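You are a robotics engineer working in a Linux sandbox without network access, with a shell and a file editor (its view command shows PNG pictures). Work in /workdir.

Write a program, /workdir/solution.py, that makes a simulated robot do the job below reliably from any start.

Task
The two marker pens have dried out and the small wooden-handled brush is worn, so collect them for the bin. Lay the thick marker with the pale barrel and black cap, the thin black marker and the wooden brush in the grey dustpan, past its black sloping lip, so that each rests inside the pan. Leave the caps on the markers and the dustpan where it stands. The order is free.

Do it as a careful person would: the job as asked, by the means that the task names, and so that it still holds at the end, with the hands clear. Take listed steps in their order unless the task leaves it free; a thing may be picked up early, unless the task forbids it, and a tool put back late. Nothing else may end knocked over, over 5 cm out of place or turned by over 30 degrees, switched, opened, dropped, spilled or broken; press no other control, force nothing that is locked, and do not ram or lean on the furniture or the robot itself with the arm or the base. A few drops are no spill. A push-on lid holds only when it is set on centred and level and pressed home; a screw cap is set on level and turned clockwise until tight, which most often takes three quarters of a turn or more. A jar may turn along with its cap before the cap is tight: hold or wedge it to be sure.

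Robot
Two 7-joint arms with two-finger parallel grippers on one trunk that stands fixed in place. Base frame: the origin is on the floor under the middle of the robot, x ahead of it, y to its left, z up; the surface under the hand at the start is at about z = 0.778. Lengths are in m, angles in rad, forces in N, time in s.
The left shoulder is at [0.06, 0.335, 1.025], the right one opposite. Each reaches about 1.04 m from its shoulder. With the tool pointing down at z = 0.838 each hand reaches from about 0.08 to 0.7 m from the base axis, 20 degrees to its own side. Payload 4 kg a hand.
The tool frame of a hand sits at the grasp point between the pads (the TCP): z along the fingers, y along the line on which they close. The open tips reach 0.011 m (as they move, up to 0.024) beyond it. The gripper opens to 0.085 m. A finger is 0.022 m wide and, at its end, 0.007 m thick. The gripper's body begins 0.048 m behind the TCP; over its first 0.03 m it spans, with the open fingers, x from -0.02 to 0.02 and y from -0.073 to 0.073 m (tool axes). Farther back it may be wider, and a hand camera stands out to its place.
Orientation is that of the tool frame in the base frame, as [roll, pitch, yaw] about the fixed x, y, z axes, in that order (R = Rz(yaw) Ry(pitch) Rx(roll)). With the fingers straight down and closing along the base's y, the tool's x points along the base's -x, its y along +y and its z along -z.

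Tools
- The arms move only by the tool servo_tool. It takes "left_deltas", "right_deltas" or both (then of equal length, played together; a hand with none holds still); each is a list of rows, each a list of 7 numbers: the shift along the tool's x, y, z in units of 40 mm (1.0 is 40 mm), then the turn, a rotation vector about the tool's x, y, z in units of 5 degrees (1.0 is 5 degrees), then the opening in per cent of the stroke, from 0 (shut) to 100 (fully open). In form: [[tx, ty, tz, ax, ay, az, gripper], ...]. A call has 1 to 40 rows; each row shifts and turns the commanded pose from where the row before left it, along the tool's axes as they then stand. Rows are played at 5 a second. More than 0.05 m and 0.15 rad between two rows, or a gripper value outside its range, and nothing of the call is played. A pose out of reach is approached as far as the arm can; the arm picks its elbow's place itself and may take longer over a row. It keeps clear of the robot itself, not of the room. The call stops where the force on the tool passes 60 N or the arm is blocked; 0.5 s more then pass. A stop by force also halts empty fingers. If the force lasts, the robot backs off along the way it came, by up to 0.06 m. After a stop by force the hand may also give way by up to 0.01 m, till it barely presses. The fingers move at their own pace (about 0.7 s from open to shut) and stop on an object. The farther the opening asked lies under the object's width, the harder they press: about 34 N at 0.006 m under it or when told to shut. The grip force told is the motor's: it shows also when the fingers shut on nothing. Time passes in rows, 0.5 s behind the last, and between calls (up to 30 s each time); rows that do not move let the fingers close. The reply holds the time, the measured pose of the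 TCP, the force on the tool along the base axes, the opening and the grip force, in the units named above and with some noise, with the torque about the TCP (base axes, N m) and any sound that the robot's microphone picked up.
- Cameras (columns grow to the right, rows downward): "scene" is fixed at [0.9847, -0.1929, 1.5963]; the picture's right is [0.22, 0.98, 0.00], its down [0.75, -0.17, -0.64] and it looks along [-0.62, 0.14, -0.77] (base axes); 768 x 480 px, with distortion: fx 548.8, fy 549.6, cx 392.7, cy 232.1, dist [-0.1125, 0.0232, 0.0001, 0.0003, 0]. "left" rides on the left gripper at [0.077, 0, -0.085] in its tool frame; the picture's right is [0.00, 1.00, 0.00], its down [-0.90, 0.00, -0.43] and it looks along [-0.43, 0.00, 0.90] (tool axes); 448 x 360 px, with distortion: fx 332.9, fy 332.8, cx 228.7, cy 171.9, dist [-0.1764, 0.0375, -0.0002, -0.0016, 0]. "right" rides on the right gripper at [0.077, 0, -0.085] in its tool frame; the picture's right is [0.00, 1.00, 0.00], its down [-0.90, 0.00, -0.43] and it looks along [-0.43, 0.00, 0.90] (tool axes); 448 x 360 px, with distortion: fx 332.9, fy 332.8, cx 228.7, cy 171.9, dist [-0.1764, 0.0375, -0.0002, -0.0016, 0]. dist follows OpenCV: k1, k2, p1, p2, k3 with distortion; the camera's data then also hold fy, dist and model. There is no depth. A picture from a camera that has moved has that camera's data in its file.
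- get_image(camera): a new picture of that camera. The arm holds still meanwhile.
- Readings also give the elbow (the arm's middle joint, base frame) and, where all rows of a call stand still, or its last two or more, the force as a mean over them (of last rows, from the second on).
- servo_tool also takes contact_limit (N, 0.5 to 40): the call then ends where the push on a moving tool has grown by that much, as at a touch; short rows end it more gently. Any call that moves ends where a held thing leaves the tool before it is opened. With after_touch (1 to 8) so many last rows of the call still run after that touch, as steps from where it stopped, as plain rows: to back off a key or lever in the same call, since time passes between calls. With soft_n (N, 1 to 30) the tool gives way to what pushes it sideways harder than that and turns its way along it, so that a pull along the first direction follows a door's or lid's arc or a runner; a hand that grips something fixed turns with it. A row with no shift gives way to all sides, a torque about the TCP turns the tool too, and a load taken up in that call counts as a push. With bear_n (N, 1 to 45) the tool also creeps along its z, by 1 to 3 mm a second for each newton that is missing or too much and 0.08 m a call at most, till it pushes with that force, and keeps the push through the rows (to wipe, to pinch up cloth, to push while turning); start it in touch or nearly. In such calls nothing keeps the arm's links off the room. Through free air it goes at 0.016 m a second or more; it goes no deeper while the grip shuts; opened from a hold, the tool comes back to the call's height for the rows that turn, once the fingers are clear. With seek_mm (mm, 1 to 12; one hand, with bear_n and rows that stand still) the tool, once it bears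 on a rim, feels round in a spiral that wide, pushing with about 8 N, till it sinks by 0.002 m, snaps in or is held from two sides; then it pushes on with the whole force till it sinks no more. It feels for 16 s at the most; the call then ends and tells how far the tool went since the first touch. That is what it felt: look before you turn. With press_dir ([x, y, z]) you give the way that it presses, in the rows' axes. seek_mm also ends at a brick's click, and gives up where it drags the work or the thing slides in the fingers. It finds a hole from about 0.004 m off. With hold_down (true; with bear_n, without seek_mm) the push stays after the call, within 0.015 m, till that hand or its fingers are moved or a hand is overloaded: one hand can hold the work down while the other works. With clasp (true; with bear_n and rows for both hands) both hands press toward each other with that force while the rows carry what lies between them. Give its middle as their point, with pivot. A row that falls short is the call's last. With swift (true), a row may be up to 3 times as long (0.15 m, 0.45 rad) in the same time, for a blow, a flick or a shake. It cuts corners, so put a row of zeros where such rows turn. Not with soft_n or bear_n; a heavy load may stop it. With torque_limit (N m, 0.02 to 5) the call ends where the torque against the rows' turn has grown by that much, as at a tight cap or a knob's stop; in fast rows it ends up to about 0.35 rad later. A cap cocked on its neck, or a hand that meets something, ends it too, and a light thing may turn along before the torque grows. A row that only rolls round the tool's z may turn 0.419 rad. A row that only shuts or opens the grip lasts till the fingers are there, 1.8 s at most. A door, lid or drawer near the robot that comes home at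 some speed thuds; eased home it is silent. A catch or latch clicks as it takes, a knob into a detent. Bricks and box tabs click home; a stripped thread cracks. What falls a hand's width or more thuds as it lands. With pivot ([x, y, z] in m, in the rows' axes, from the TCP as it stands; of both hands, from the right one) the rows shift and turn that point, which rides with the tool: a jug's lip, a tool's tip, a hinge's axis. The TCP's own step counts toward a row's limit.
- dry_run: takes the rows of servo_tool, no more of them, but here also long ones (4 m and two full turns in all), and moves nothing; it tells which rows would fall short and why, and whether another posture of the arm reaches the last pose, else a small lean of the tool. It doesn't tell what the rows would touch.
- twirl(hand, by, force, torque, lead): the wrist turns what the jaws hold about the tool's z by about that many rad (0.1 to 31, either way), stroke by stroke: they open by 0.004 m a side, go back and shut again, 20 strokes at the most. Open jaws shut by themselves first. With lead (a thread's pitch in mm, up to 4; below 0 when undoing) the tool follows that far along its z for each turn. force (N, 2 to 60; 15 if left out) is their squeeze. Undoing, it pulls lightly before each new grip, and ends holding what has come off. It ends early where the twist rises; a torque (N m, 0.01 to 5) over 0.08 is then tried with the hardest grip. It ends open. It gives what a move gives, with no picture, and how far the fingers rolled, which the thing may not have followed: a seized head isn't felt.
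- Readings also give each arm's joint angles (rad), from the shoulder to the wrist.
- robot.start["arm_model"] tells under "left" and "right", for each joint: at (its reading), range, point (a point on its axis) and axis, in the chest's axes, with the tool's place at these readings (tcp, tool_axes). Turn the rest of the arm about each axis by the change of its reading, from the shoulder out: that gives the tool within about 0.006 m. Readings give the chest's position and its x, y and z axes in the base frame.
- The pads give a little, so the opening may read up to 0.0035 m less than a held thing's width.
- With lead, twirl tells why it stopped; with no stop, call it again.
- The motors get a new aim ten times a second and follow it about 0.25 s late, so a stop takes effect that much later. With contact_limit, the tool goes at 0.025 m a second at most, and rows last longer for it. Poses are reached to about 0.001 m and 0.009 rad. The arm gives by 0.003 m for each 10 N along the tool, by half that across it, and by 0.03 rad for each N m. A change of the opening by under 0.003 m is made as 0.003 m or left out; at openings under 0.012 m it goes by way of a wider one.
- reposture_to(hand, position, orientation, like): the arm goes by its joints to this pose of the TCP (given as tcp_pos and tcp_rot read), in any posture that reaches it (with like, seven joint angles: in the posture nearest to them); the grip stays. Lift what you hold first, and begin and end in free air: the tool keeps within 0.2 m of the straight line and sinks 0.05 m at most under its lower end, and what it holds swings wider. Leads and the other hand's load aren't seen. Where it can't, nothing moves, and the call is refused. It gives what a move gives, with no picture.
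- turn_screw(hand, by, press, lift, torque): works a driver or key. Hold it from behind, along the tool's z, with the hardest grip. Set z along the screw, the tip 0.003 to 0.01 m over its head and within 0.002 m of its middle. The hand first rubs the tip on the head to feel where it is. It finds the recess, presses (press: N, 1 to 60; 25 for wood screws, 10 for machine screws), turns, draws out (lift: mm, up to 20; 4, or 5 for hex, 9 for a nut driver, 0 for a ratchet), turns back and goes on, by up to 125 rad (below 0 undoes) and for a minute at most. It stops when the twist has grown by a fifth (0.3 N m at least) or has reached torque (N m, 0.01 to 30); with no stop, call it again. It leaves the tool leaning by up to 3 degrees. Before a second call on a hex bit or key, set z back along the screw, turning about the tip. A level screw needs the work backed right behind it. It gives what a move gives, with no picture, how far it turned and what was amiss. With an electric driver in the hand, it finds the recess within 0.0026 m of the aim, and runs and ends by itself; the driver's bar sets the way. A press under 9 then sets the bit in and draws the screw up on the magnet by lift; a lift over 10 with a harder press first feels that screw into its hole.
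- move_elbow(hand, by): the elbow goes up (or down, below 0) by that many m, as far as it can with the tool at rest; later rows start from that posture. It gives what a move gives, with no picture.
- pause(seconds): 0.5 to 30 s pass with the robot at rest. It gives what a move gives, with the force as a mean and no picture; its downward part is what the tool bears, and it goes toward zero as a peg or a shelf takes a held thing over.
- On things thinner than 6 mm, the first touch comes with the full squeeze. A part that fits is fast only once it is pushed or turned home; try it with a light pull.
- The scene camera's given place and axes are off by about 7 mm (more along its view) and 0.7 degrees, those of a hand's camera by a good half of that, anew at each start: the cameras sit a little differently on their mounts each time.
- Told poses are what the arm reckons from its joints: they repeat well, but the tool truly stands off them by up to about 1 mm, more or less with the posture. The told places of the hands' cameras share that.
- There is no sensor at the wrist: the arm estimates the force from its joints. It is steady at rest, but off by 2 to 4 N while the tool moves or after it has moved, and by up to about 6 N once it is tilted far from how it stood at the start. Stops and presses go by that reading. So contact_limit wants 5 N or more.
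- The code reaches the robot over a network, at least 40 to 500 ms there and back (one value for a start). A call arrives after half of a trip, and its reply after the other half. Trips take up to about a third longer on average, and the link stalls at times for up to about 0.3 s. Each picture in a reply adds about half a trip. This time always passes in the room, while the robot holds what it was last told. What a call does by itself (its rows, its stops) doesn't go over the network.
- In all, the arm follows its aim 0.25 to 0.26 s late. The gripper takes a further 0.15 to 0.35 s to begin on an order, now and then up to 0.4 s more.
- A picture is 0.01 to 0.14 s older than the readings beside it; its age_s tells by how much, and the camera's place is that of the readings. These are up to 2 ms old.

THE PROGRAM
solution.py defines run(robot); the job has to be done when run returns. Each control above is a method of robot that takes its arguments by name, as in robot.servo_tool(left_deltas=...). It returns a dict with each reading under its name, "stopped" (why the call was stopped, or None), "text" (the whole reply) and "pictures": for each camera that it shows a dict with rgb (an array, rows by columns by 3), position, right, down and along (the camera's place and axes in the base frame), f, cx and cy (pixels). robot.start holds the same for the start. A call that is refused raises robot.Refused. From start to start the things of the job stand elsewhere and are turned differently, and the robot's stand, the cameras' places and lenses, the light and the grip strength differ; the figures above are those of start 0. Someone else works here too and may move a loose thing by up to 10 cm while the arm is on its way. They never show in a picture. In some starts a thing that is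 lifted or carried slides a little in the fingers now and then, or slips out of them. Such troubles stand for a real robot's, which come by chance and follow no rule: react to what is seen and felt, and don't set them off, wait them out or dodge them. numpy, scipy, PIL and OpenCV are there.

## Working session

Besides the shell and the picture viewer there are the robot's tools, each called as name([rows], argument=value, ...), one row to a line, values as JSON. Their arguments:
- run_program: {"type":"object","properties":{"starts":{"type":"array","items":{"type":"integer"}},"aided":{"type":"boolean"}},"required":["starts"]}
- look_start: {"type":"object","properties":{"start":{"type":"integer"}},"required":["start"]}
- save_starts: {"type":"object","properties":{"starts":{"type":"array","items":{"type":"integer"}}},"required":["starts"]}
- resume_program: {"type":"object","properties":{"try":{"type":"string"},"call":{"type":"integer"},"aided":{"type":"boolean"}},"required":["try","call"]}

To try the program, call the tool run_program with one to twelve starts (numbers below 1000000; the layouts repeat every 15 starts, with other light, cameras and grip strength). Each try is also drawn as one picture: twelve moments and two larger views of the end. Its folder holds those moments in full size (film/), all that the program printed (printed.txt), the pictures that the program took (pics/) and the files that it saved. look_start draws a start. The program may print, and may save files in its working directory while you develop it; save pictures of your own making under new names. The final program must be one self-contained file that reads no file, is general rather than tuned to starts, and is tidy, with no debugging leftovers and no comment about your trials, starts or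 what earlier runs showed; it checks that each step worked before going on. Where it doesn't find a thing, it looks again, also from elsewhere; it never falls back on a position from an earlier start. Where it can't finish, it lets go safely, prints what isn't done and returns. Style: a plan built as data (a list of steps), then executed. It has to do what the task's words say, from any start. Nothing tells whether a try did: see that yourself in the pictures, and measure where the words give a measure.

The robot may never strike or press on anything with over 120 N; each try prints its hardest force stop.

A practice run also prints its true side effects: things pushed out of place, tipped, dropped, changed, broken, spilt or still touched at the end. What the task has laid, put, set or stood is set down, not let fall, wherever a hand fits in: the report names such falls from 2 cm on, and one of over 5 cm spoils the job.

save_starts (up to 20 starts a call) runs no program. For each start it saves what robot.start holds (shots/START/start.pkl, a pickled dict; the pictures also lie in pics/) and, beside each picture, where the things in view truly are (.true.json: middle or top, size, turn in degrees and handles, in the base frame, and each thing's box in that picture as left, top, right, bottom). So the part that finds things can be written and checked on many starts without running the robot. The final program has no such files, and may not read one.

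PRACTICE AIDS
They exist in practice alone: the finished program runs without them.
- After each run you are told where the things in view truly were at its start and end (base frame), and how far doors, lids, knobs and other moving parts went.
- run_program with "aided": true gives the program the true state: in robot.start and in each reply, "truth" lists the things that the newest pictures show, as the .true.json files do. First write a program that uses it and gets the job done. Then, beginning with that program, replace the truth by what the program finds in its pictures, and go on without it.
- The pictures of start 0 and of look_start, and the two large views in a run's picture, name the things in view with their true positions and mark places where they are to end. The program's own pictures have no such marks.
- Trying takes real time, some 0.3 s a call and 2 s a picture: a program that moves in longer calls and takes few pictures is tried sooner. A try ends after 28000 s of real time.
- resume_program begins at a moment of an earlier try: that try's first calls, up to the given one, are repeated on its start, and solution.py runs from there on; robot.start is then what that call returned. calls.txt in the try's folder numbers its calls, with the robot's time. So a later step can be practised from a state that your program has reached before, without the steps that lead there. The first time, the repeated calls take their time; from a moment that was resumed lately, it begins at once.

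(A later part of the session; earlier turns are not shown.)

```bash
cd /workdir && cat src/b_vision.py
```

```text
# ---------------------------------------------------------------- seeing

class View:
    """One picture, freed of distortion and colour cast, with the robot masked out."""
    MARGIN = 20

    def __init__(self, camera, picture, readings, mount, table, pan):
        self.camera, self.mount, self.readings = camera, mount, readings
        self.told_position = np.array(picture["position"], float)
        self.told_axes = np.column_stack([picture[key] for key in ("right", "down", "along")])
        rgb = np.asarray(picture["rgb"], np.float32)
        lens = np.array([[picture["f"], 0, picture["cx"]],
                         [0, picture.get("fy", picture["f"]), picture["cy"]], [0, 0, 1]])
        scale = np.clip((self.told_position[2] - table) / 0.3, 0.4, 1)  # the models are too rough for close-ups
        if scale < 1:
            rgb = cv2.GaussianBlur(rgb, (0, 0), 0.35 / scale)
        self.lens = np.diag([scale, scale, 1]) @ (lens + np.outer([self.MARGIN, self.MARGIN, 0], UP))
        size = tuple(int(scale * (length + 2 * self.MARGIN)) for length in rgb.shape[1::-1])
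        maps = cv2.initUndistortRectifyMap(lens, np.array(picture.get("dist", np.zeros(5)), float), None,
                                           self.lens, size, cv2.CV_32FC1)
        self.frame = cv2.remap(np.ones(rgb.shape[:2], np.uint8), *maps, cv2.INTER_NEAREST)
        doubt = int(scale * (7 if mount.any() else 21)) | 1
        robot = cv2.dilate(self.robot_mask(), np.ones((doubt, doubt), np.uint8))
        self.clear = cv2.erode(self.frame & ~robot, np.ones((5, 5), np.uint8))
        rgb = cv2.GaussianBlur(cv2.remap(rgb, *maps, cv2.INTER_CUBIC, borderMode=cv2.BORDER_REPLICATE), (0, 0), 0.6)
        self.colour = (rgb / self.white(rgb, table, pan)) @ OPPONENT.T
        self.remount()

    def remount(self):
        """Take over the present estimate of how the camera sits on its mount."""
        self.position = self.told_position + self.told_axes @ self.mount[:3]
        self.axes = self.told_axes @ Rotation.from_rotvec(self.mount[3:]).as_matrix()

    def tool(self, hand):
        return np.array(self.readings[hand + "_tcp_pos"]), rotation(*self.readings[hand + "_tcp_rot"])

    def to_camera(self, points):
        return (points - self.position) @ self.axes

    def project(self, points):
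        seen = self.to_camera(points)
        return seen[..., :2] / np.maximum(seen[..., 2:], 0.01) * np.diag(self.lens)[:2] + self.lens[:2, 2]

    def robot_mask(self):
        self.remount()
        mask = np.zeros_like(self.frame)
        for hand in ("left", "right"):
            position, axes = self.tool(hand)
            boxes = hand_boxes(self.readings[hand + "_grip_width"])
            if hand == self.camera:
                boxes = boxes[:4]
                boxes[:, 1, 0] = boxes[0, 1, 0]
            bodies = [corners @ axes.T + position for corners in mirrored(boxes)]
            if hand != self.camera:
                joints = [position - 0.13 * axes[:, 2], position - WRIST_LENGTH * axes[:, 2],
                          np.array(self.readings[hand + "_elbow"])]
                ball = rod([(-0.03, 0.04), (0, 0.05), (0.03, 0.04)])[:, ::-1]
                bodies += [np.vstack([a + ball, b + ball]) for a, b in zip(joints, joints[1:])]
            for body in bodies:
                if self.to_camera(body)[:, 2].min() > 0.02:
                    cv2.fillConvexPoly(mask, cv2.convexHull(self.project(body).astype(np.int32)), 1)
        return mask

    def outline(self, things):
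        """Which pixels these things cover, with a small margin."""
        mask = np.zeros_like(self.frame)
        for thing in things:
            for corners, _ in thing.shape.parts:
                cv2.fillConvexPoly(mask, cv2.convexHull(self.project(thing.to_base(corners)).astype(np.int32)), 1)
        return cv2.dilate(mask, np.ones((7, 7), np.uint8)) > 0

    def white(self, rgb, table, pan):
        """The colour of the table in this picture; where the pan fills it, as reckoned from the pan's grey."""
        pixels = self.project(block(np.arange(0.25, 0.9, 0.008), np.arange(-0.65, 0.6, 0.008), [table]))
        columns, rows = np.round(pixels[pick(self.clear, pixels) > 0]).astype(int).T
        colours = rgb[rows, columns]
        on_pan = self.outline([pan] if pan else [])[rows, columns]
        if len(colours) < 50:
            colours = rgb[self.clear > 0]
        elif on_pan.mean() > 0.45:
            grey = np.median(colours[on_pan], axis=0)
            colours = colours[~on_pan & (colours > 1.5 * grey).all(axis=1)]
            if len(colours) < 20:
                return np.maximum(grey, 1) / 0.42
        level = colours.min(axis=1)
        low, high = np.percentile(level, [75, 97])
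        return np.maximum(np.median(colours[(level >= max(low, 0.85 * high)) & (level <= high)], axis=0), 1)

    def from_above(self, image, height, cell):
        """An image of this view laid onto a level plane; columns run along x and rows along y of AREA."""
        plane = np.column_stack([[cell, 0, 0], [0, cell, 0], np.r_[AREA[0], height] - self.position])
        size = tuple(int(n) for n in (AREA[1] - AREA[0]) / cell)
        return cv2.warpPerspective(image, self.lens @ self.axes.T @ plane, size,
                                   flags=cv2.INTER_LINEAR | cv2.WARP_INVERSE_MAP)


AREA = np.array([[0.18, -0.66], [0.99, 0.66]])


def pick(image, pixels):
    """The values at these pixels, zero outside the image."""
    u, v = np.round(pixels[..., 0]).astype(int), np.round(pixels[..., 1]).astype(int)
    inside = (u >= 0) & (u < image.shape[1]) & (v >= 0) & (v < image.shape[0])
    return image[v * inside, u * inside] * inside


@dataclass
class Edges:
    """Points on a thing's outlines (own frame), their normals in the picture, and the colours either side."""
    points: np.ndarray
    normals: np.ndarray
    inner: np.ndarray
    outer: np.ndarray
    visible: float  # the share of the outlines that is in sight
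    blank: int      # how many points were left out for lying against a thing of their own colour


def expected_edges(view, thing, others, mask):
    """Paint the things from the lowest part up, and keep the outlines of one of them that stay in sight."""
    parts = [(owner, corners, owner.to_base(corners), colour)
             for owner in (thing, *others) for corners, colour in owner.shape.parts]
    ceiling = min(in_base[:, 2].min() for _, _, in_base, _ in parts) + 0.1
    parts.sort(key=lambda part: min(part[2][:, 2].max(), ceiling)
               - 0.001 * np.linalg.norm(part[2].mean(axis=0)[:2] - view.position[:2]))
    labels = np.zeros_like(mask)
    points, normals, own = [], [], []
    for label, (owner, corners, in_base, _) in enumerate(parts, 1):
        pixels = view.project(in_base)
        ring = cv2.convexHull(pixels.astype(np.float32), returnPoints=False)[:, 0]
        cv2.fillConvexPoly(labels, np.round(pixels[ring] * 4).astype(np.int32), label, shift=2)
        if owner is thing:
            ring = np.r_[ring, ring[0]]
            sides = np.diff(pixels[ring], axis=0)
            lengths = np.linalg.norm(sides, axis=1) + 1e-9
            marks = np.r_[0, np.cumsum(lengths)]
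            at = np.arange(0, marks[-1], max(2.0, marks[-1] / 150))
            side = np.searchsorted(marks, at, side="right") - 1
            share = ((at - marks[side]) / lengths[side])[:, None]
            points.append(corners[ring[side]] * (1 - share) + corners[ring[side + 1]] * share)
            normals.append(sides[side, ::-1] * [1, -1] / lengths[side, None])
            own.append(np.full(len(at), label))
    points, normals, own = np.vstack(points), np.vstack(normals), np.concatenate(own)
    pixels = view.project(thing.to_base(points))
    inside, outside = pick(labels, pixels - 1.2 * normals), pick(labels, pixels + 2.2 * normals)
    colours = np.array([TABLE] + [colour for _, _, _, colour in parts])
    foreign = np.array([False] + [owner is not thing for owner, _, _, _ in parts])
    in_sight = (pick(mask, pixels) > 0) & ~(foreign[inside] & (inside > own))
    keep = in_sight & (inside == own) & (outside < own)
    distinct = np.linalg.norm(colours[own] - colours[outside], axis=1) > 0.15
    blank = (keep & ~distinct & foreign[outside]).sum()
    keep &= distinct
    return Edges(points[keep], normals[keep], colours[own[keep]], colours[outside[keep]], in_sight.mean(), blank)


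def trace_edges(view, thing, edges, reach):
    """Look along each normal for the expected step in colour: where it lies and how well it matches."""
    steps = np.arange(-reach - 3, reach + 3.1, 0.5)
    pixels = view.project(thing.to_base(edges.points))
    line = (pixels[:, None] + steps[:, None] * edges.normals[:, None]).astype(np.float32)
    profile = cv2.remap(view.colour, line[..., 0], line[..., 1], cv2.INTER_LINEAR, borderMode=cv2.BORDER_REPLICATE)
    change = edges.outer - edges.inner
    weights = change * [1, 8, 30]  # hue is steadier than lightness
    level = np.einsum("nsc,nc->ns", profile, weights / (weights * change).sum(axis=1, keepdims=True))
    slope = level[:, 4:] - level[:, :-4]
    offsets = steps[2:-2]
    best = np.argmax(slope * (1 - 0.4 * (offsets / reach) ** 2) - 9 * (abs(offsets) > reach), axis=1)
    rows = np.arange(len(best))
    before, peak, after = (slope[rows, best + k] for k in (-1, 0, 1))
    shift = offsets[best] + np.clip(0.25 * (after - before) / np.maximum(2 * peak - before - after, 1e-3), -0.3, 0.3)
    stray = np.linalg.norm((profile[rows, best - 2] - edges.inner) / [0.3, 0.2, 0.1], axis=1)
    match = np.clip((peak - 0.08) / 0.17, 0, 1) * np.clip(3 - 2 * stray, 0, 1)
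    return pixels + shift[:, None] * edges.normals, match


@dataclass
class Sighting:
    """The edges of a thing as one view shows them, and where that view alone puts it."""
    view: View
    thing: Thing
    edges: Edges
    pixels: np.ndarray = None
    match: np.ndarray = None
    score: float = 0.0
    likeness: float = 0.0

    def equations(self, thing, spread):
        """Weighted misfits in pixels, with their derivatives by the thing's pose and by the camera's mount."""
        view, normals = self.view, self.edges.normals
        points = thing.to_base(self.edges.points)
        seen = view.to_camera(points)
        misfit = ((view.project(points) - self.pixels) * normals).sum(axis=1)
        across = normals * np.diag(view.lens)[:2] / seen[:, 2:]
        by_seen = np.column_stack([across, -(across * seen[:, :2]).sum(axis=1) / seen[:, 2]])
        by_shift = by_seen @ view.axes.T
        turn_axes = np.column_stack([thing.axes[:, 0], heading(thing.pose[5] + np.pi / 2), UP])
        by_pose = np.hstack([by_shift, np.cross(points - thing.position, by_shift) @ turn_axes])
        by_mount = np.hstack([-by_seen, np.cross(by_seen, seen)])
        weight = np.sqrt(self.match / (1 + (misfit / spread) ** 2) * min(1, 40 / len(misfit)))
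        return misfit * weight, by_pose * weight[:, None], by_mount * weight[:, None]

    @property
    def evidence(self):
        weight = self.edges.visible ** 2 * (0.7 if self.view.camera == "scene" else 1)
        return weight * (self.score * self.likeness - 0.5)


def weight_of(sightings):
    """The evidence of the two best views of a place, less something for each view that speaks against it."""
    evidence = np.sort([0.0] + [s.evidence for s in sightings])
    return np.maximum(evidence[-2:], 0).sum() + np.clip(evidence, -0.06, 0).sum()


# How many pixels away a fit looks for edges, round by round.
WIDE, NEAR, NARROW = (14, 7, 4, 2.5), (7, 4, 2.5), (4, 2.5)
# How far a fit may shift and turn a pose from its guess.
LYING = np.array([0.02, 0.02, 1e-5, 1e-5, 1e-5, 0.3])
UNSURE = np.array([0.02, 0.02, 0.003, 1e-5, 1e-5, 0.3])
LOOSE = np.array([0.02, 0.02, 0.01, 1e-5, 0.2, 0.3])


def sight(view, guess, others, freedom, reaches, mask=None):
    """Fit a thing to one view, from a guess; the score says how much of its outline is there, on all sides."""
    thing = Thing(guess.shape, guess.pose.copy())
    for reach in (*reaches, 1.5):
        sighting = Sighting(view, thing, expected_edges(view, thing, others, view.clear if mask is None else mask))
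        if len(sighting.edges.points) < 12:
            sighting.edges.visible = 0.0
            return sighting
        sighting.pixels, sighting.match = trace_edges(view, thing, sighting.edges, reach)
        if sighting.match.mean() < 0.25:
            return sighting
        for spread in (reach, reach / 3):
            misfit, by_pose, _ = sighting.equations(thing, spread)
            thing.pose -= np.linalg.solve(by_pose.T @ by_pose + np.diag(freedom ** -2),
                                          by_pose.T @ misfit + (thing.pose - guess.pose) / freedom ** 2)
    along = np.diff(view.project(thing.to_base([[0, 0, 0], [0.01, 0, 0]])), axis=0)[0]
    facing = np.arctan2(*sighting.edges.normals.T[::-1]) - np.arctan2(*along[::-1])
    quarter = np.round(facing / (np.pi / 2)) % 4
    sides = [sighting.match[quarter == k].mean() for k in np.unique(quarter)]
    overall = np.r_[sighting.match, np.full(sighting.edges.blank, 0.3)].mean()
    sighting.score = (np.mean(sides + [0.5] * (4 - len(sides))) + overall) / 2
    sighting.likeness = likeness(view, thing) if thing.shape.zones else 1.0
    return sighting


def likeness(view, thing):
    """How well light and dark on and round a marker are as they should be, up to 1."""
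    def seen(points, channel, percentile):
        pixels = view.project(thing.to_base(points))
        clear = pick(view.clear, pixels) > 0
        if clear.mean() < 0.3:
            return np.nan
        return np.percentile(pick(view.colour[..., channel], pixels[clear]), percentile)

    black = max(seen(strip(TAIL, CAP), 0, 25), 0)
    warmth = seen(np.vstack([points for points, _, _ in thing.shape.zones]), 1, 70)
    faults = [3 * (black - 0.28), 3 * (0.08 - black), 3 * (warmth - 0.06)]
    for points, least, most in thing.shape.zones:
        contrast = np.log((max(seen(points, 0, 65), 0) + 0.1) / (black + 0.1))
        faults += [least - contrast, contrast - most]
    return max(0.3, 1 - 1.3 * sum(fault for fault in faults if fault > 0))


def band_pass(image):
    return image - cv2.GaussianBlur(image, (0, 0), 2.5)


@lru_cache(maxsize=None)
def templates(shape, roll):
    """The shape from above at each of its headings."""
    half = int(np.linalg.norm(shape.corners[:, :2], axis=1).max() / shape.cell) + 7
    drawn = []
    for yaw in np.arange(0, shape.period + 1e-6, np.radians(7.49)):
        image = np.full((8 * half + 4, 8 * half + 4), TABLE @ shape.key, np.float32)
        parts = [(corners @ rotation(roll, 0, yaw).T, colour) for corners, colour in shape.parts]
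        for corners, colour in sorted(parts, key=lambda part: part[0][:, 2].max()):
            pixels = np.round(4 * (corners[:, :2] / shape.cell + half) + 1.5).astype(np.int32)
            cv2.fillConvexPoly(image, cv2.convexHull(pixels), float(colour @ shape.key))
        image = band_pass(cv2.resize(image, None, fx=0.25, fy=0.25, interpolation=cv2.INTER_AREA))
        drawn.append((yaw, image / abs(image).sum()))
    return drawn


def guesses(view, shape, table, others):
    """The places on the table where this view looks most like the shape."""
    clear = (view.clear & ~view.outline([t for t in others if t.shape in TALL])).astype(np.float32)
    levels = np.array([TABLE] + [colour for _, colour in shape.parts]) @ shape.key
    keyed = np.clip(view.colour @ np.float32(shape.key), float(levels.min()) - 0.1, float(levels.max()) + 0.1)
    keyed = cv2.GaussianBlur(keyed, (0, 0), 250 * shape.cell) * clear
    total, cover = (sum(view.from_above(image, table + height, shape.cell) for height in shape.planes)
                    for image in (keyed, clear))
    seen = (cover > max(0.9, 0.35 * len(shape.planes))).astype(np.float32)
    if not seen.any():
        return
    level = total / np.maximum(cover, 0.1) * seen
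    if shape.zones:
        closed = cv2.morphologyEx(level, cv2.MORPH_CLOSE, cv2.getStructuringElement(cv2.MORPH_ELLIPSE, (11, 11)))
        level = (level + 0.1) / (closed + 0.1) * seen
    around = cv2.GaussianBlur(level, (0, 0), 2.5) / np.maximum(cv2.GaussianBlur(seen, (0, 0), 2.5), 1e-3)
    left, top, width, height = cv2.boundingRect(seen.astype(np.uint8))
    signal = (np.tanh((level - around) / 0.15) * seen)[top:top + height, left:left + width]
    count = 12 if shape.zones else 6
    for roll in shape.rolls:
        drawn = templates(shape, roll)
        fits = np.array([cv2.filter2D(signal, -1, image, borderType=cv2.BORDER_CONSTANT) for _, image in drawn])
        best = fits.max(axis=0)
        for _ in range(count if roll == 0 else count // 2):
            row, column = np.unravel_index(np.argmax(best), best.shape)
            if best[row, column] < 0.1:
                break
            x, y = AREA[0] + shape.cell * np.array([left + column, top + row])
            yaw = drawn[np.argmax(fits[:, row, column])][0]
            ends = np.outer([-0.04, 0.04] if shape.zones else [0, 0], heading(yaw)[:2]) / shape.cell + [column, row]
            cv2.line(best, *ends.astype(int).tolist(), 0, int(0.035 / shape.cell))
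            for flip in (0, np.pi) if shape.zones else (0,):
                yield Thing(shape, np.array([x, y, table + shape.rest_height(roll), roll, 0, yaw + flip]))
```

```bash
cd /workdir && cat src/c_world.py
```

```text
# ---------------------------------------------------------------- what is known of the table

class World:
    """Where the things, the table's top and the cameras are, as far as the pictures have shown."""
    CELL = 0.008

    def __init__(self):
        self.table, self.table_prior = 0.78, (0.78, 0.015)
        self.mounts = {camera: np.zeros(6) for camera in ("scene", "left", "right")}
        self.things = {}
        self.record = []
        self.finger_sightings = {"left": [], "right": []}
        self.clutter = np.zeros((0, 3))
        self.bare = self.inland = None

    def view(self, camera, picture, readings):
        """A new view; the open fingers in it tell how a hand's camera sits."""
        view = View(camera, picture, readings, self.mounts[camera], self.table, self.things.get(PAN))
        if camera != "scene" and readings[camera + "_grip_width"] > 0.07:
            pads, links = (thing_at(shape, *view.tool(camera))
                           for shape in finger_shapes(readings[camera + "_grip_width"]))
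            sighting = sight(view, pads, [links], np.repeat([0.005, 1e-5], 3), (24, 14, 7, 3), view.frame)
            if sighting.score > 0.6:
                kept = self.finger_sightings[camera] + [replace(sighting, thing=pads)]
                self.finger_sightings[camera] = sorted(kept, key=lambda s: -s.score)[:3]
        return view

    def others(self, shape):
        return [thing for thing in self.things.values() if thing.shape is not shape]

    def floor_under(self, position):
        """The height of the pan's floor where this position is over it, else that of the table."""
        if PAN in self.things:
            x, y, _ = self.things[PAN].to_own(position)
            if PAN_BACK < x < 0.1335 and abs(y) < PAN_SIDE:
                return self.table + np.interp(x, [PAN_LIP, 0.092, 0.1335], [PAN_FLOOR, 0.0075, 0.001])
        return self.table

    def in_pan(self, shape):
        """Whether all of it lies inside the pan, past the lip."""
        if shape not in self.things or PAN not in self.things:
            return False
        x, y, _ = self.things[PAN].to_own(self.things[shape].to_base(shape.corners)).T
        return PAN_BACK - 0.008 < x.min() and x.max() < PAN_LIP - 0.004 and abs(y).max() < PAN_SIDE + 0.004

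    def lift_of(self, thing):
        """How far it lies above where it would rest."""
        floor = self.floor_under(thing.position) if thing.shape in WANTED else self.table
        return thing.pose[2] - floor - thing.rest_height

    def adjust(self):
        """Fit all poses, the table's height and the cameras' mounts to all sightings at once."""
        mount_at = {camera: 1 + 6 * k + np.arange(6) for k, camera in enumerate(self.mounts)}
        pose_at = [19 + 6 * k + np.arange(6) for k in range(len(self.record))]
        size = 19 + 6 * len(self.record)
        fingers = sum(self.finger_sightings.values(), [])
        views = {s.view for s in fingers + [s for thing in self.record for s in thing.sightings]}

        def add(columns, slopes, misfit, scale):
            slopes, misfit = np.array(slopes) / np.reshape(scale, (-1, 1)), np.array(misfit) / scale
            normal[np.ix_(columns, columns)] += slopes.T @ slopes
            gradient[columns] += slopes.T @ misfit

        for spread in (20, 6, 3, 2, 2):
            normal, gradient = np.zeros((size, size)), np.zeros(size)
            add([0], [[1]], [self.table - self.table_prior[0]], self.table_prior[1])
            for camera, columns in mount_at.items():
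                add(columns, np.eye(6), self.mounts[camera],
                    np.repeat([0.007, 0.01] if camera == "scene" else [0.003, 0.005], 3))
            for sighting in fingers:
                misfit, _, by_mount = sighting.equations(sighting.thing, spread)
                add(mount_at[sighting.view.camera], by_mount, misfit, 4.0)
            for thing, columns in zip(self.record, pose_at):
                lift, pitch = self.lift_of(thing), thing.pose[4]
                wanted, slack = thing.shape in WANTED, spread / 2 if len(thing.sightings) > 1 else 1
                add(columns, np.eye(6), np.zeros(6), np.array([0.1, 0.1, 0.1, 1e-5, 1, 1]))
                add([0, columns[2]], [[-1, 1]], [lift], np.hypot(0.001 * slack, lift / 2) if wanted else 0.0005)
                add([columns[4]], [[1]], [pitch], np.hypot(0.01 * slack, pitch / 2) if wanted else 1e-4)
                for sighting in thing.sightings:
                    misfit, by_pose, by_mount = sighting.equations(thing, spread)
                    pixels_per_m = sighting.view.lens[0, 0] / np.linalg.norm(thing.position - sighting.view.position)
                    add(np.r_[columns, mount_at[sighting.view.camera]], np.hstack([by_pose, by_mount]), misfit,
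                        np.hypot(2.0, 0.003 * pixels_per_m))
            step = np.linalg.solve(normal, gradient)
            self.table -= step[0]
            for camera, columns in mount_at.items():
                self.mounts[camera] -= step[columns]
            for thing, columns in zip(self.record, pose_at):
                thing.pose -= step[columns]
            for view in views:
                view.remount()

    def settle(self, sightings):
        """Take a thing to be where these sightings show it."""
        best = max(sightings, key=lambda s: s.evidence)
        self.put(Thing(best.thing.shape, best.thing.pose.copy(), [s for s in sightings if s.evidence > 0.02]))

    def put(self, thing):
        self.things[thing.shape] = thing
        self.record.append(thing)

    def follow(self, view, held):
        """Check each thing against a new view, and search it for those that are gone.

        Returns the sighting of each shape that should be in sight, or None where it is not.
        """
        if held:
            self.things[held.shape] = held
        seen = {}
        for thing in self.others(held and held.shape):
            shape = thing.shape
            sighting = sight(view, thing, self.others(shape), LYING, NARROW if view.camera == "scene" else WIDE)
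            if sighting.edges.visible < 0.3:
                continue
            if sighting.score > 0.6 and sighting.thing.offset_from(thing) < 0.005 + abs(self.lift_of(thing)) / 2:
                thing.sightings = thing.sightings[:4] + thing.sightings[4:][-3:] + [sighting]
                seen[shape] = sighting
                continue
            expected = sighting.edges.visible > 0.5
            if sighting.evidence < 0.2:
                sighting = (self.search(shape, [view]) or [sighting])[0]
            if sighting.evidence > shape.proof:
                self.settle([sighting])
                seen[shape] = sighting
            elif expected:
                seen[shape] = None
        self.adjust()
        return seen

    def search(self, shape, views):
        """The sightings of the likeliest place for a shape in these views; none if it is not there."""
        others = self.others(shape)
        taken = [thing for thing in others if thing.shape in WANTED]
        found = [sight(view, guess, others, UNSURE, NEAR if shape.zones else WIDE)
                 for view in views for guess in guesses(view, shape, self.table, others)]
        found = [s for s in found if s.evidence > 0.03 and not any(s.thing.lies_along(thing) for thing in taken)]
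        tried, best = [], []
        for first in sorted(found, key=lambda s: -s.evidence):
            guess = first.thing
            if len(tried) == 4 or any(guess.offset_from(t) < 0.02 and abs(guess.pose[3] - t.pose[3]) < 1 for t in tried):
                continue
            tried.append(guess)
            near = [s for s in found if s.thing.offset_from(guess) < (0.06 if s.evidence > 0.15 else 0.02)
                    and abs(s.thing.pose[3] - guess.pose[3]) < 1]
            near += [sight(view, guess, others, UNSURE, WIDE) for view in views if view is not first.view]
            sightings = [max((s for s in near if s.view is view), key=lambda s: s.evidence) for view in views]
            if weight_of(sightings) > max(weight_of(best), shape.proof):
                best = sightings
        return best

    def survey(self, views):
        """Find everything afresh in views that cover the table; of lookalikes, the surest one first."""
        self.adjust()
        self.things = {}
        for shapes in map(list, LOOKALIKES):
            while shapes:
                for view in views:
                    view.remount()
                sightings = max((self.search(shape, views) for shape in shapes), key=weight_of)
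                if not sightings:
                    break
                shapes.remove(sightings[0].thing.shape)
                self.settle(sightings)
                self.adjust()
        for _ in range(2):
            for thing in self.things.values():
                if thing.shape in WANTED:
                    again = [sight(view, thing, self.others(thing.shape), LOOSE, NEAR) for view in views]
                    thing.sightings = [s for s in again if s.evidence > 0.02] or thing.sightings
            self.adjust()
        self.map_clutter(views)

    def map_clutter(self, views):
        """Carve out where boots and other brown things may stand, and note where the table is bare and ends."""
        cell, heights = self.CELL, np.arange(0.008, 0.17, 0.008)
        brown = free = seen = bare = covered = 0
        for view in views:
            lightness, warmth, greenness = np.moveaxis(cv2.GaussianBlur(view.colour, (0, 0), 1), 2, 0)
            low = view.outline([thing for thing in self.things.values() if thing.shape not in TALL])
            clear = (view.clear > 0) & ~view.outline([thing for thing in self.things.values() if thing.shape in TALL])
            warm = (warmth > 0.12) & ~low
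            empty = low | ~(warm | ((lightness < 0.3) & (warmth > -0.1)))
            white = (lightness > 0.6) & (abs(warmth) < 0.15) & (abs(greenness) < 0.1) & ~low
            masks = np.dstack([warm & clear, empty & clear, clear, white & clear]).astype(np.float32)
            layers = np.array([view.from_above(masks, self.table + height, cell) for height in heights]) > 0.5
            brown, free, seen = brown + layers[..., 0], free + layers[..., 1], seen + layers[..., 2]
            bare, covered = bare + layers[0, ..., 3], covered + layers[0, ..., 2]
        solid = (brown > 0) & (free == 0) & (seen > 1)
        for k in range(1, len(solid)):
            solid[k] &= cv2.dilate(solid[k - 1].astype(np.uint8), np.ones((3, 3), np.uint8)) > 0
        level, row, column = np.nonzero(solid)
        self.clutter = np.column_stack([AREA[0] + cell * np.column_stack([column, row]), self.table + heights[level]])
        self.bare = cell * cv2.distanceTransform((2 * bare > covered).astype(np.uint8), cv2.DIST_L2, 5)
        top = (self.bare > 0.02).astype(np.uint8)
        spots = [(thing.position[:2] - AREA[0]) / cell for thing in self.things.values()]
        spots = np.vstack([np.argwhere(top)[:, ::-1], *spots]).astype(np.int32)
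        if len(spots):
            cv2.fillConvexPoly(top, cv2.convexHull(spots), 1)
        self.inland = cell * cv2.distanceTransform(cv2.dilate(top, np.ones((5, 5))), cv2.DIST_L2, 5)

    def hazard(self, points):
        """A cost for carrying something at these points: near the table's edge or other things, or high over the pan."""
        bare, inland = (pick(image, (points[..., :2] - AREA[0]) / self.CELL) for image in (self.bare, self.inland))
        x, y, z = np.moveaxis(self.things[PAN].to_own(points), -1, 0)
        over_pan = (PAN_BACK - 0.03 < x) & (x < PAN_LIP + 0.03) & (abs(y) < PAN_SIDE + 0.03)
        return (np.interp(inland, [0, 0.04, 0.1], [25, 4, 0]) + np.interp(bare, [0, 0.05], [1.5, 0])
                + over_pan * np.interp(z, [0.043, 0.055, 0.1], [0, 3, 5]))
```

```bash
cd /workdir && cat src/d_planning.py src/e_arm.py
```

```text
# ---------------------------------------------------------------- choosing grips, places and ways

class Trouble(Exception):
    """A step that did not work, or cannot be made."""


# A tool's pose is x, y, z, roll, lean, yaw. With no roll and lean it points down; the lean tips
# the wrist toward the heading, away from the hand's camera.
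SIDE = {"left": 1, "right": -1}
STRETCH, TWIST_LIMIT = UPPER_ARM + FOREARM - 0.012, 2.8
HOVER, CARRY, CRUISE = 0.05, 0.032, 0.13  # heights: before a grip, with a load, and with an empty hand
STRIDE, SAG = 0.018, 0.015  # the step of a way, and the room left under a load that may slide in the fingers
PLAY, RELEASE = 0.012, 0.007  # how much wider than a thing the fingers open to take it, and to leave it
LANES = {THICK: -0.018, THIN: 0.013, BRUSH: 0.053}  # where the things are to lie across the pan


def tool_axes(pose):
    return rotation(pose[3], 0, pose[5]) @ rotation(0, np.pi + pose[4], 0)


def raised(pose, height):
    return pose + [0, 0, height, 0, 0, 0]


def placed(points, pose):
    return points @ tool_axes(pose).T + pose[:3]


def steps_between(a, b, shift=0.02, turn=0.1):
    return int(np.ceil(max(np.linalg.norm((b - a)[:3]) / shift, np.linalg.norm((b - a)[3:]) / turn)))


def wrist(hand, pose):
    """Where the wrist is, seen from the shoulder."""
    return placed(-WRIST_LENGTH * UP, pose) - [0.06, SIDE[hand] * 0.335, 1.025]


def twist(hand, pose):
    """About where the last joint stands with the elbow up, but for whole turns."""
    x, y, _ = wrist(hand, pose)
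    return np.pi - SIDE[hand] * (pose[5] - np.arctan2(y, x))


def wound(hand, pose, joint=0.0):
    """The same pose, its yaw counted so that the last joint comes out nearest to this angle."""
    turns = np.round((twist(hand, pose) - joint) / (2 * np.pi))
    return pose + [0, 0, 0, 0, 0, SIDE[hand] * 2 * np.pi * turns]


def strain(hand, pose):
    """A cost for coming near the arm's limits; infinite beyond them."""
    stretch, turn = np.linalg.norm(wrist(hand, pose)), abs(wrap(twist(hand, pose)))
    if not 0.27 < stretch < STRETCH or turn > TWIST_LIMIT:
        return np.inf
    return np.interp(stretch, [0.27, 0.35, STRETCH - 0.03, STRETCH], [3, 0, 0, 1.5]) + 2 * max(0, turn - 2.4)


def hand_points(gap):
    """Points all over the fingers, and over the rest of the hand up to the wrist."""
    def surface(box, spacing):
        points = block(*(np.linspace(low, high, int((high - low) / spacing) + 2) for low, high in box))
        points = points[(points[:, :, None] == box).any(axis=(1, 2))]
        return np.vstack([points, points * [1, -1, 1]])

    boxes = hand_boxes(gap)
    neck = rod([(-z, 0.043 if z < 0.24 else 0.06) for z in np.arange(0.104, 0.36, 0.008)])[:, ::-1]
    return (np.vstack([surface(box, 0.006) for box in boxes[:2]]),
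            np.vstack([surface(box, 0.011) for box in boxes[2:]] + [neck]))


class Room:
    """How high things stand over each spot of the table, and the same with ever wider margins round them."""
    CELL, LEVELS = 0.002, 16

    def __init__(self, world, without=None):
        self.size = np.ceil((AREA[1] - AREA[0]) / self.CELL).astype(int)
        skins = [np.zeros((0, 3))]
        for thing in world.others(without):
            skin = thing.shape.skin
            skins.append(thing.to_base(skin[skin[:, 2] > 0.008] if thing.shape is PAN else skin))
        heights = np.maximum(cv2.morphologyEx(self.heights(np.vstack(skins)), cv2.MORPH_CLOSE, np.ones((3, 3))),
                             cv2.dilate(self.heights(world.clutter), np.ones((5, 5))))
        roofs = []
        for level in range(self.LEVELS):
            disc = np.hypot(*np.mgrid[-level:level + 1, -level:level + 1]) <= level + 0.3
            roofs.append(cv2.dilate(heights, disc.astype(np.uint8)) + 0.7 * level * self.CELL)
        self.roofs = np.reshape(roofs, (self.LEVELS, -1))

    def cells(self, points):
        indices = [((points[..., k] - AREA[0, k]) / self.CELL + 0.5).astype(int) for k in (0, 1)]
        return np.ravel_multi_index(indices, self.size, mode="clip")

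    def heights(self, points):
        heights = np.zeros(self.size, np.float32)
        np.maximum.at(heights.reshape(-1), self.cells(points), points[:, 2])
        return heights

    def clearance(self, points, ample=0.03):
        """The widest margin that the points keep, up to an ample one; below zero if they meet something."""
        cells, heights = self.cells(points), points[:, 2]
        for level in range(round(ample / self.CELL), -1, -1):
            under = self.roofs[level][cells] > heights
            if not under.any():
                return level * self.CELL
            cells, heights = cells[under], heights[under]
        return -self.CELL

    def lifts(self, positions, offsets, margins):
        """How much higher each position must be for the points at these offsets from it to keep its margin."""
        offsets = offsets[offsets[:, 2] <= max(self.roofs.max() - positions[..., 2].min(), offsets[:, 2].min())]
        levels = np.clip(margins / self.CELL + 0.01, 0, self.LEVELS - 1).astype(int)
        shifts = np.round(offsets[:, :2] / self.CELL).astype(int) @ [self.size[1], 1]
        roofs = self.roofs.take((levels * self.size.prod() + self.cells(positions))[..., None] + shifts, mode="clip")
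        return np.maximum((roofs - offsets[:, 2].astype(np.float32)).max(axis=-1) - positions[..., 2], 0) * (margins >= 0)

    def squeeze(self, points, least, ample):
        """A cost for coming near things; infinite with less than the least clearance."""
        clearance = self.clearance(points, ample)
        return np.inf if clearance < least - 1e-6 else 12 * max(0.0, 1 - clearance / ample) ** 2


@dataclass(frozen=True)
class Grip:
    """How the hand stands to a thing that it holds."""
    along: float
    beside: float
    width: float
    flip: float
    lean: float
    roll: float

    def pose_for(self, thing):
        """The tool's pose for the thing lying there: the fingertips just clear what it lies on."""
        lean = self.lean + thing.pose[4] * np.cos(self.flip)
        pose = np.array([0, 0, 0, self.roll, lean, thing.pose[5] + self.flip])
        tips = thing.to_base([self.along, 0, 0]) + self.beside * heading(thing.pose[5] + np.pi / 2)
        pose[:3] = tips - fingertip(self.width) * tool_axes(pose)[:, 2]
        underside = tips[2] - thing.rest_height
        return raised(pose, underside + thing.shape.spare - lowest(pose, self.width))

    def carried(self, thing, pose):
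        """Where the thing is when the tool has taken it to this pose."""
        grasp = self.pose_for(thing)
        turn = tool_axes(pose) @ tool_axes(grasp).T
        return thing_at(thing.shape, pose[:3] + turn @ (thing.position - grasp[:3]), turn @ thing.axes)

    def in_hand(self, thing, points):
        """These points of the base frame in that of the tool that has just taken the thing."""
        grasp = self.pose_for(thing)
        return (points - grasp[:3]) @ tool_axes(grasp)

    def load(self, thing):
        """Points all over the held thing, in the tool's frame."""
        return self.in_hand(thing, thing.to_base(np.vstack([thing.shape.corners, thing.shape.skin[::3]])))


def lowest(pose, gap):
    """The height of the fingers' lowest corner."""
    return pose[2] - abs(tool_axes(pose)[2]) @ [0.011, gap / 2 + 0.007, fingertip(gap)]


def grips_on(thing, room):
    """The grips with room for the hand, each with its cost."""
    skin = thing.shape.skin @ rotation(thing.pose[3], 0, 0).T
    found = []
    for rank, along in enumerate(thing.shape.grips):
        across = skin[abs(skin[:, 0] - along) < 0.011, 1]
        width, beside = np.ptp(across), (across.min() + across.max()) / 2
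        fingers, body = hand_points(width + PLAY)
        for flip, lean, roll in np.radians(block((0, 180), range(-24, 31, 6), range(-16, 17, 4))):
            grip = Grip(along, beside, width, flip, lean, roll)
            pose = grip.pose_for(thing)
            cost = 0.3 * rank + (8 if lean > 0 else 16) * lean ** 2 + 150 * roll ** 2 + 3000 * roll ** 4
            cost += room.squeeze(placed(body, pose), 0.004, 0.02)
            if cost < np.inf:
                found.append((cost + room.squeeze(placed(fingers, pose), -1, 0.006), grip))
    return found


def places_in_pan(thing, world):
    """Where the thing could lie on the pan's floor, with costs: best in its own lane."""
    pan, shape, roll = world.things[PAN], thing.shape, thing.pose[3]
    found = []
    for yaw in np.radians(range(0, 360, 15)):
        corners = shape.corners @ rotation(roll, 0, yaw).T
        low, high = corners.min(axis=0), corners.max(axis=0)
        for x, y in itertools.product(np.arange(-0.033, 0.07, 0.002), np.arange(-0.075, 0.08, 0.015)):
            if -0.064 < x + low[0] and x + high[0] < PAN_LIP - 0.011 and max(-y - low[1], y + high[1]) < 0.098:
                position = pan.to_base([x, y, PAN_FLOOR - low[2]])
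                cost = 400 * (abs(x - LANES[shape]) + 0.04 * abs(np.cos(yaw))) + 30 * abs(y)
                found.append((cost, Thing(shape, np.r_[position, roll, 0, pan.pose[5] + yaw])))
    return sorted(found, key=lambda pair: pair[0])


def places_on_table(thing, world):
    """Bare spots of the table that both hands reach, with costs."""
    shape, roll = thing.shape, thing.pose[3]
    found = []
    for x, y, yaw in block(np.arange(0.34, 0.61, 0.02), np.arange(-0.2, 0.21, 0.02), np.radians(range(0, 360, 30))):
        place = Thing(shape, np.array([x, y, world.table + shape.rest_height(roll), roll, 0, yaw]))
        axis = place.to_base(block(np.linspace(-0.08, 0.08, 9), [0], [0]))
        bare = pick(world.bare, (axis[:, :2] - AREA[0]) / world.CELL).min()
        stretch = np.hypot(x - 0.06, abs(y) + 0.335)
        if bare > 0.02 and stretch < 0.68 and all(world.floor_under(point) == world.table for point in axis):
            found.append((100 * max(0, 0.08 - bare) + 50 * max(0, stretch - 0.62), place))
    return sorted(found, key=lambda pair: pair[0])


def best_place(hand, grip, thing, places, room, bound=np.inf):
    """The cheapest of these places that the hand can lay the thing on: (cost, place or None)."""
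    needs = ((hand_points(grip.width)[0], 0, 0.004), (grip.load(thing), 0.004, 0.012),
             (hand_points(grip.width + RELEASE)[1], 0.004, 0.008))
    start = wound(hand, grip.pose_for(thing))
    best = None
    for cost, place in places:
        if cost >= bound:
            break
        pose = wound(hand, grip.pose_for(place))
        cost += strain(hand, raised(pose, 0.07)) + 0.3 * abs(pose[5] - start[5])
        for points, least, ample in needs:
            if cost < bound:
                cost += room.squeeze(placed(points, pose), least, ample)
        if cost < bound:
            bound, best = cost, place
    return bound, best


@dataclass
class Move:
    """Which hand takes a thing and how, and whether into the pan or to where the other hand can take it."""
    hand: str
    grip: Grip
    thing: Thing
    places: callable


def choose_move(thing, world, missed):
    """The best way to take a thing and lay it down; grips like those that have missed it come last."""
    room = Room(world, thing.shape)
    grips = [(cost + 6 * sum(abs(grip.along - other.along) < 0.02 for other in missed), grip)
             for cost, grip in grips_on(thing, room)]
    bound, best = np.inf, None
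    for places, detour in ((places_in_pan, 0), (places_on_table, 30)):
        listed = places(thing, world) if detour < bound else []
        for hand in SIDE:
            options = [(cost + strain(hand, raised(grip.pose_for(thing), HOVER)), grip) for cost, grip in grips]
            if places is places_on_table and hand != ("left" if thing.position[1] > 0 else "right"):
                continue
            for cost, grip in sorted(options, key=lambda pair: pair[0])[:12]:
                cost += detour + (1.5 if hand == "right" else 0)
                if cost < bound:
                    more, place = best_place(hand, grip, thing, listed, room, bound - cost)
                    if place:
                        bound, best = cost + more, Move(hand, grip, thing, places)
    if best is None:
        raise Trouble(f"no clear way to take the {thing.shape.name}")
    return best


def ticks(a, b, low, high):
    """Evenly spread values that include a and b, and go on beyond them within these bounds."""
    beyond = np.arange(STRIDE, 0.3, STRIDE)
    outer = np.r_[min(a, b) - beyond, max(a, b) + beyond]
    return np.unique(np.r_[np.linspace(a, b, int(abs(b - a) / STRIDE) + 2), outer[(low < outer) & (outer < high)]])


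def cheapest_chain(costs, first, last):
    """The indices of neighbouring cells that lead from the first to the last at the least cost and length."""
    lengths = np.linalg.norm(np.mgrid[-1:2, -1:2, -1:2], axis=0)
    costs = np.pad(costs, 1, constant_values=np.inf)
    to_go, before = np.full(costs.shape, 1e9), None
    to_go[tuple(last + 1)] = 0
    while not np.array_equal(to_go, before):
        to_go, before = np.minimum(to_go, costs + grey_erosion(to_go, structure=-lengths)), to_go
    lengths[1, 1, 1] = np.inf
    chain = [first]
    while (chain[-1] != last).any():
        around = to_go[tuple(slice(k, k + 3) for k in chain[-1])] + lengths
        chain.append(chain[-1] + np.unravel_index(np.argmin(around), around.shape) - 1)
    return tuple(np.transpose(chain))


def find_way(hand, start, goal, points, room, margin, height=0.0, toll=None):
    """Poses from start to goal, as short and as low as the margin round these points allows.

    The way is sought among the spots of the table and the stages of the tool's turn. Near its ends
    the margin shrinks to what they leave; between them the tool keeps at least this height.
    """
    goal = wound(hand, goal)
    xs, ys = (ticks(start[k], goal[k], *AREA[:, k] + [0.06, -0.06]) for k in (0, 1))
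    stages = np.linspace(start, goal, steps_between(start, np.r_[start[:2], goal[2:]]) + 1)
    poses = np.tile(stages[:, None, None], (1, len(xs), len(ys), 1))
    poses[..., 0], poses[..., 1] = np.meshgrid(xs, ys, indexing="ij")
    for end in (start, goal):
        apart = np.linalg.norm((poses - end) * [1, 1, 0, 0.1, 0.1, 0.1], axis=-1)
        margin = np.minimum(margin, room.clearance(placed(points, end)) - room.CELL + 0.25 * apart)
        height = np.minimum(height, end[2] + 1.5 * apart)
    poses[..., 2] = np.maximum(poses[..., 2], height)
    costs = np.zeros(margin.shape)
    for stage, layer, margins, cost in zip(stages, poses, margin, costs):
        lifts = room.lifts(layer[..., :3], points @ tool_axes(stage).T, margins)
        layer[..., 2] += lifts
        stretch = np.linalg.norm(wrist(hand, stage) + (layer - stage)[..., :3], axis=-1)
        cost += np.interp(stretch, [0, 0.27, STRETCH, STRETCH + 1], [1000, 0, 0, 5000])
        cost += np.interp(lifts, [0, 0.01, 0.02, 0.3], [0, 0.3, 2, 25])
        if toll:
            cost += toll(layer[..., :3], tool_axes(stage))
    first, last = (np.array([k, np.searchsorted(xs, end[0]), np.searchsorted(ys, end[1])])
                   for k, end in ((0, start), (len(stages) - 1, goal)))
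    way = poses[cheapest_chain(costs, first, last)]
    apart = abs(np.subtract.outer(*[np.arange(len(way))] * 2))
    way[:, 2] = (way[:, 2] - 0.025 * np.maximum(apart - 1, 0)).max(axis=1)
    return [*way, goal]


# ---------------------------------------------------------------- moving

class Arm:
    """One arm; the readings of both are shared and kept up to date."""

    def __init__(self, robot, hand, readings):
        self.robot, self.hand, self.readings = robot, hand, readings
        self.opening = STROKE

    @property
    def gap(self):
        return self.readings[self.hand + "_grip_width"]

    @property
    def holding(self):
        return self.opening == 0 and self.gap > 0.004

    @property
    def pose(self):
        axes = rotation(*self.readings[self.hand + "_tcp_rot"]) @ rotation(0, np.pi, 0)
        yaw, roll, lean = Rotation.from_matrix(axes).as_euler("ZXY")
        pose = np.r_[self.readings[self.hand + "_tcp_pos"], roll, lean, yaw]
        return wound(self.hand, pose, self.readings[self.hand + "_joint angles"][6])

    def play(self, way, step=0.03, rest=1, **limits):
        """Move through these poses in rows of at most this step; returns why the arm stopped, if it did."""
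        rows, last = [], self.pose
        for pose in way:
            between = np.linspace(last, pose, steps_between(last, pose, step, 0.11) + 1)
            for a, b in zip(between, between[1:]):
                turn = Rotation.from_matrix(tool_axes(a).T @ tool_axes(b)).as_rotvec(degrees=True)
                rows.append([*(b - a)[:3] @ tool_axes(a) / 0.04, *turn / 5])
            last = pose
        rows = [[*map(float, row), float(100 * (self.opening / STROKE))] for row in rows + [[0] * 6] * rest]
        for first in range(0, len(rows), 40):
            reply = self.robot.servo_tool(**{self.hand + "_deltas": rows[first:first + 40]}, **limits)
            self.readings.update(reply)
            if reply["stopped"]:
                return reply["stopped"]
        return None

    def follow(self, way, step=0.03):
        """Move through free air, and make sure that the tool got there."""
        for poses in (way, way[-1:]):
            stopped = self.play(poses, step)
            if stopped:
                raise Trouble(stopped)
            if steps_between(self.pose, way[-1], 0.003, 0.03) <= 1:
                return
        raise Trouble(f"the {self.hand} arm fell short")

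    def straighten(self):
        """Bring the arm into its usual posture, elbow up, if it is far from it; the tool keeps its pose."""
        usual = [0.0, 0.35, -0.5, 1.4, 0.15, 1.5, float(wrap(twist(self.hand, self.pose)))]
        joints = self.readings[self.hand + "_joint angles"]
        if joints[1] < 0 or abs(np.subtract(joints, usual)).max() > 1.4:
            reply = self.robot.reposture_to(hand=self.hand, position=self.readings[self.hand + "_tcp_pos"],
                                            orientation=self.readings[self.hand + "_tcp_rot"], like=usual)
            self.readings.update(reply)
            if reply["stopped"]:
                raise Trouble(reply["stopped"])

    def rise(self, height, step=0.01):
        self.follow([raised(self.pose, height)], step)

    def feel_down(self, pose):
        """Creep toward this pose; returns whether something stopped the tool."""
        return bool(self.play([pose], step=0.0015, rest=0, contact_limit=6))

    def open(self, opening):
        self.opening = min(opening, STROKE)
        self.play([], rest=4)
```

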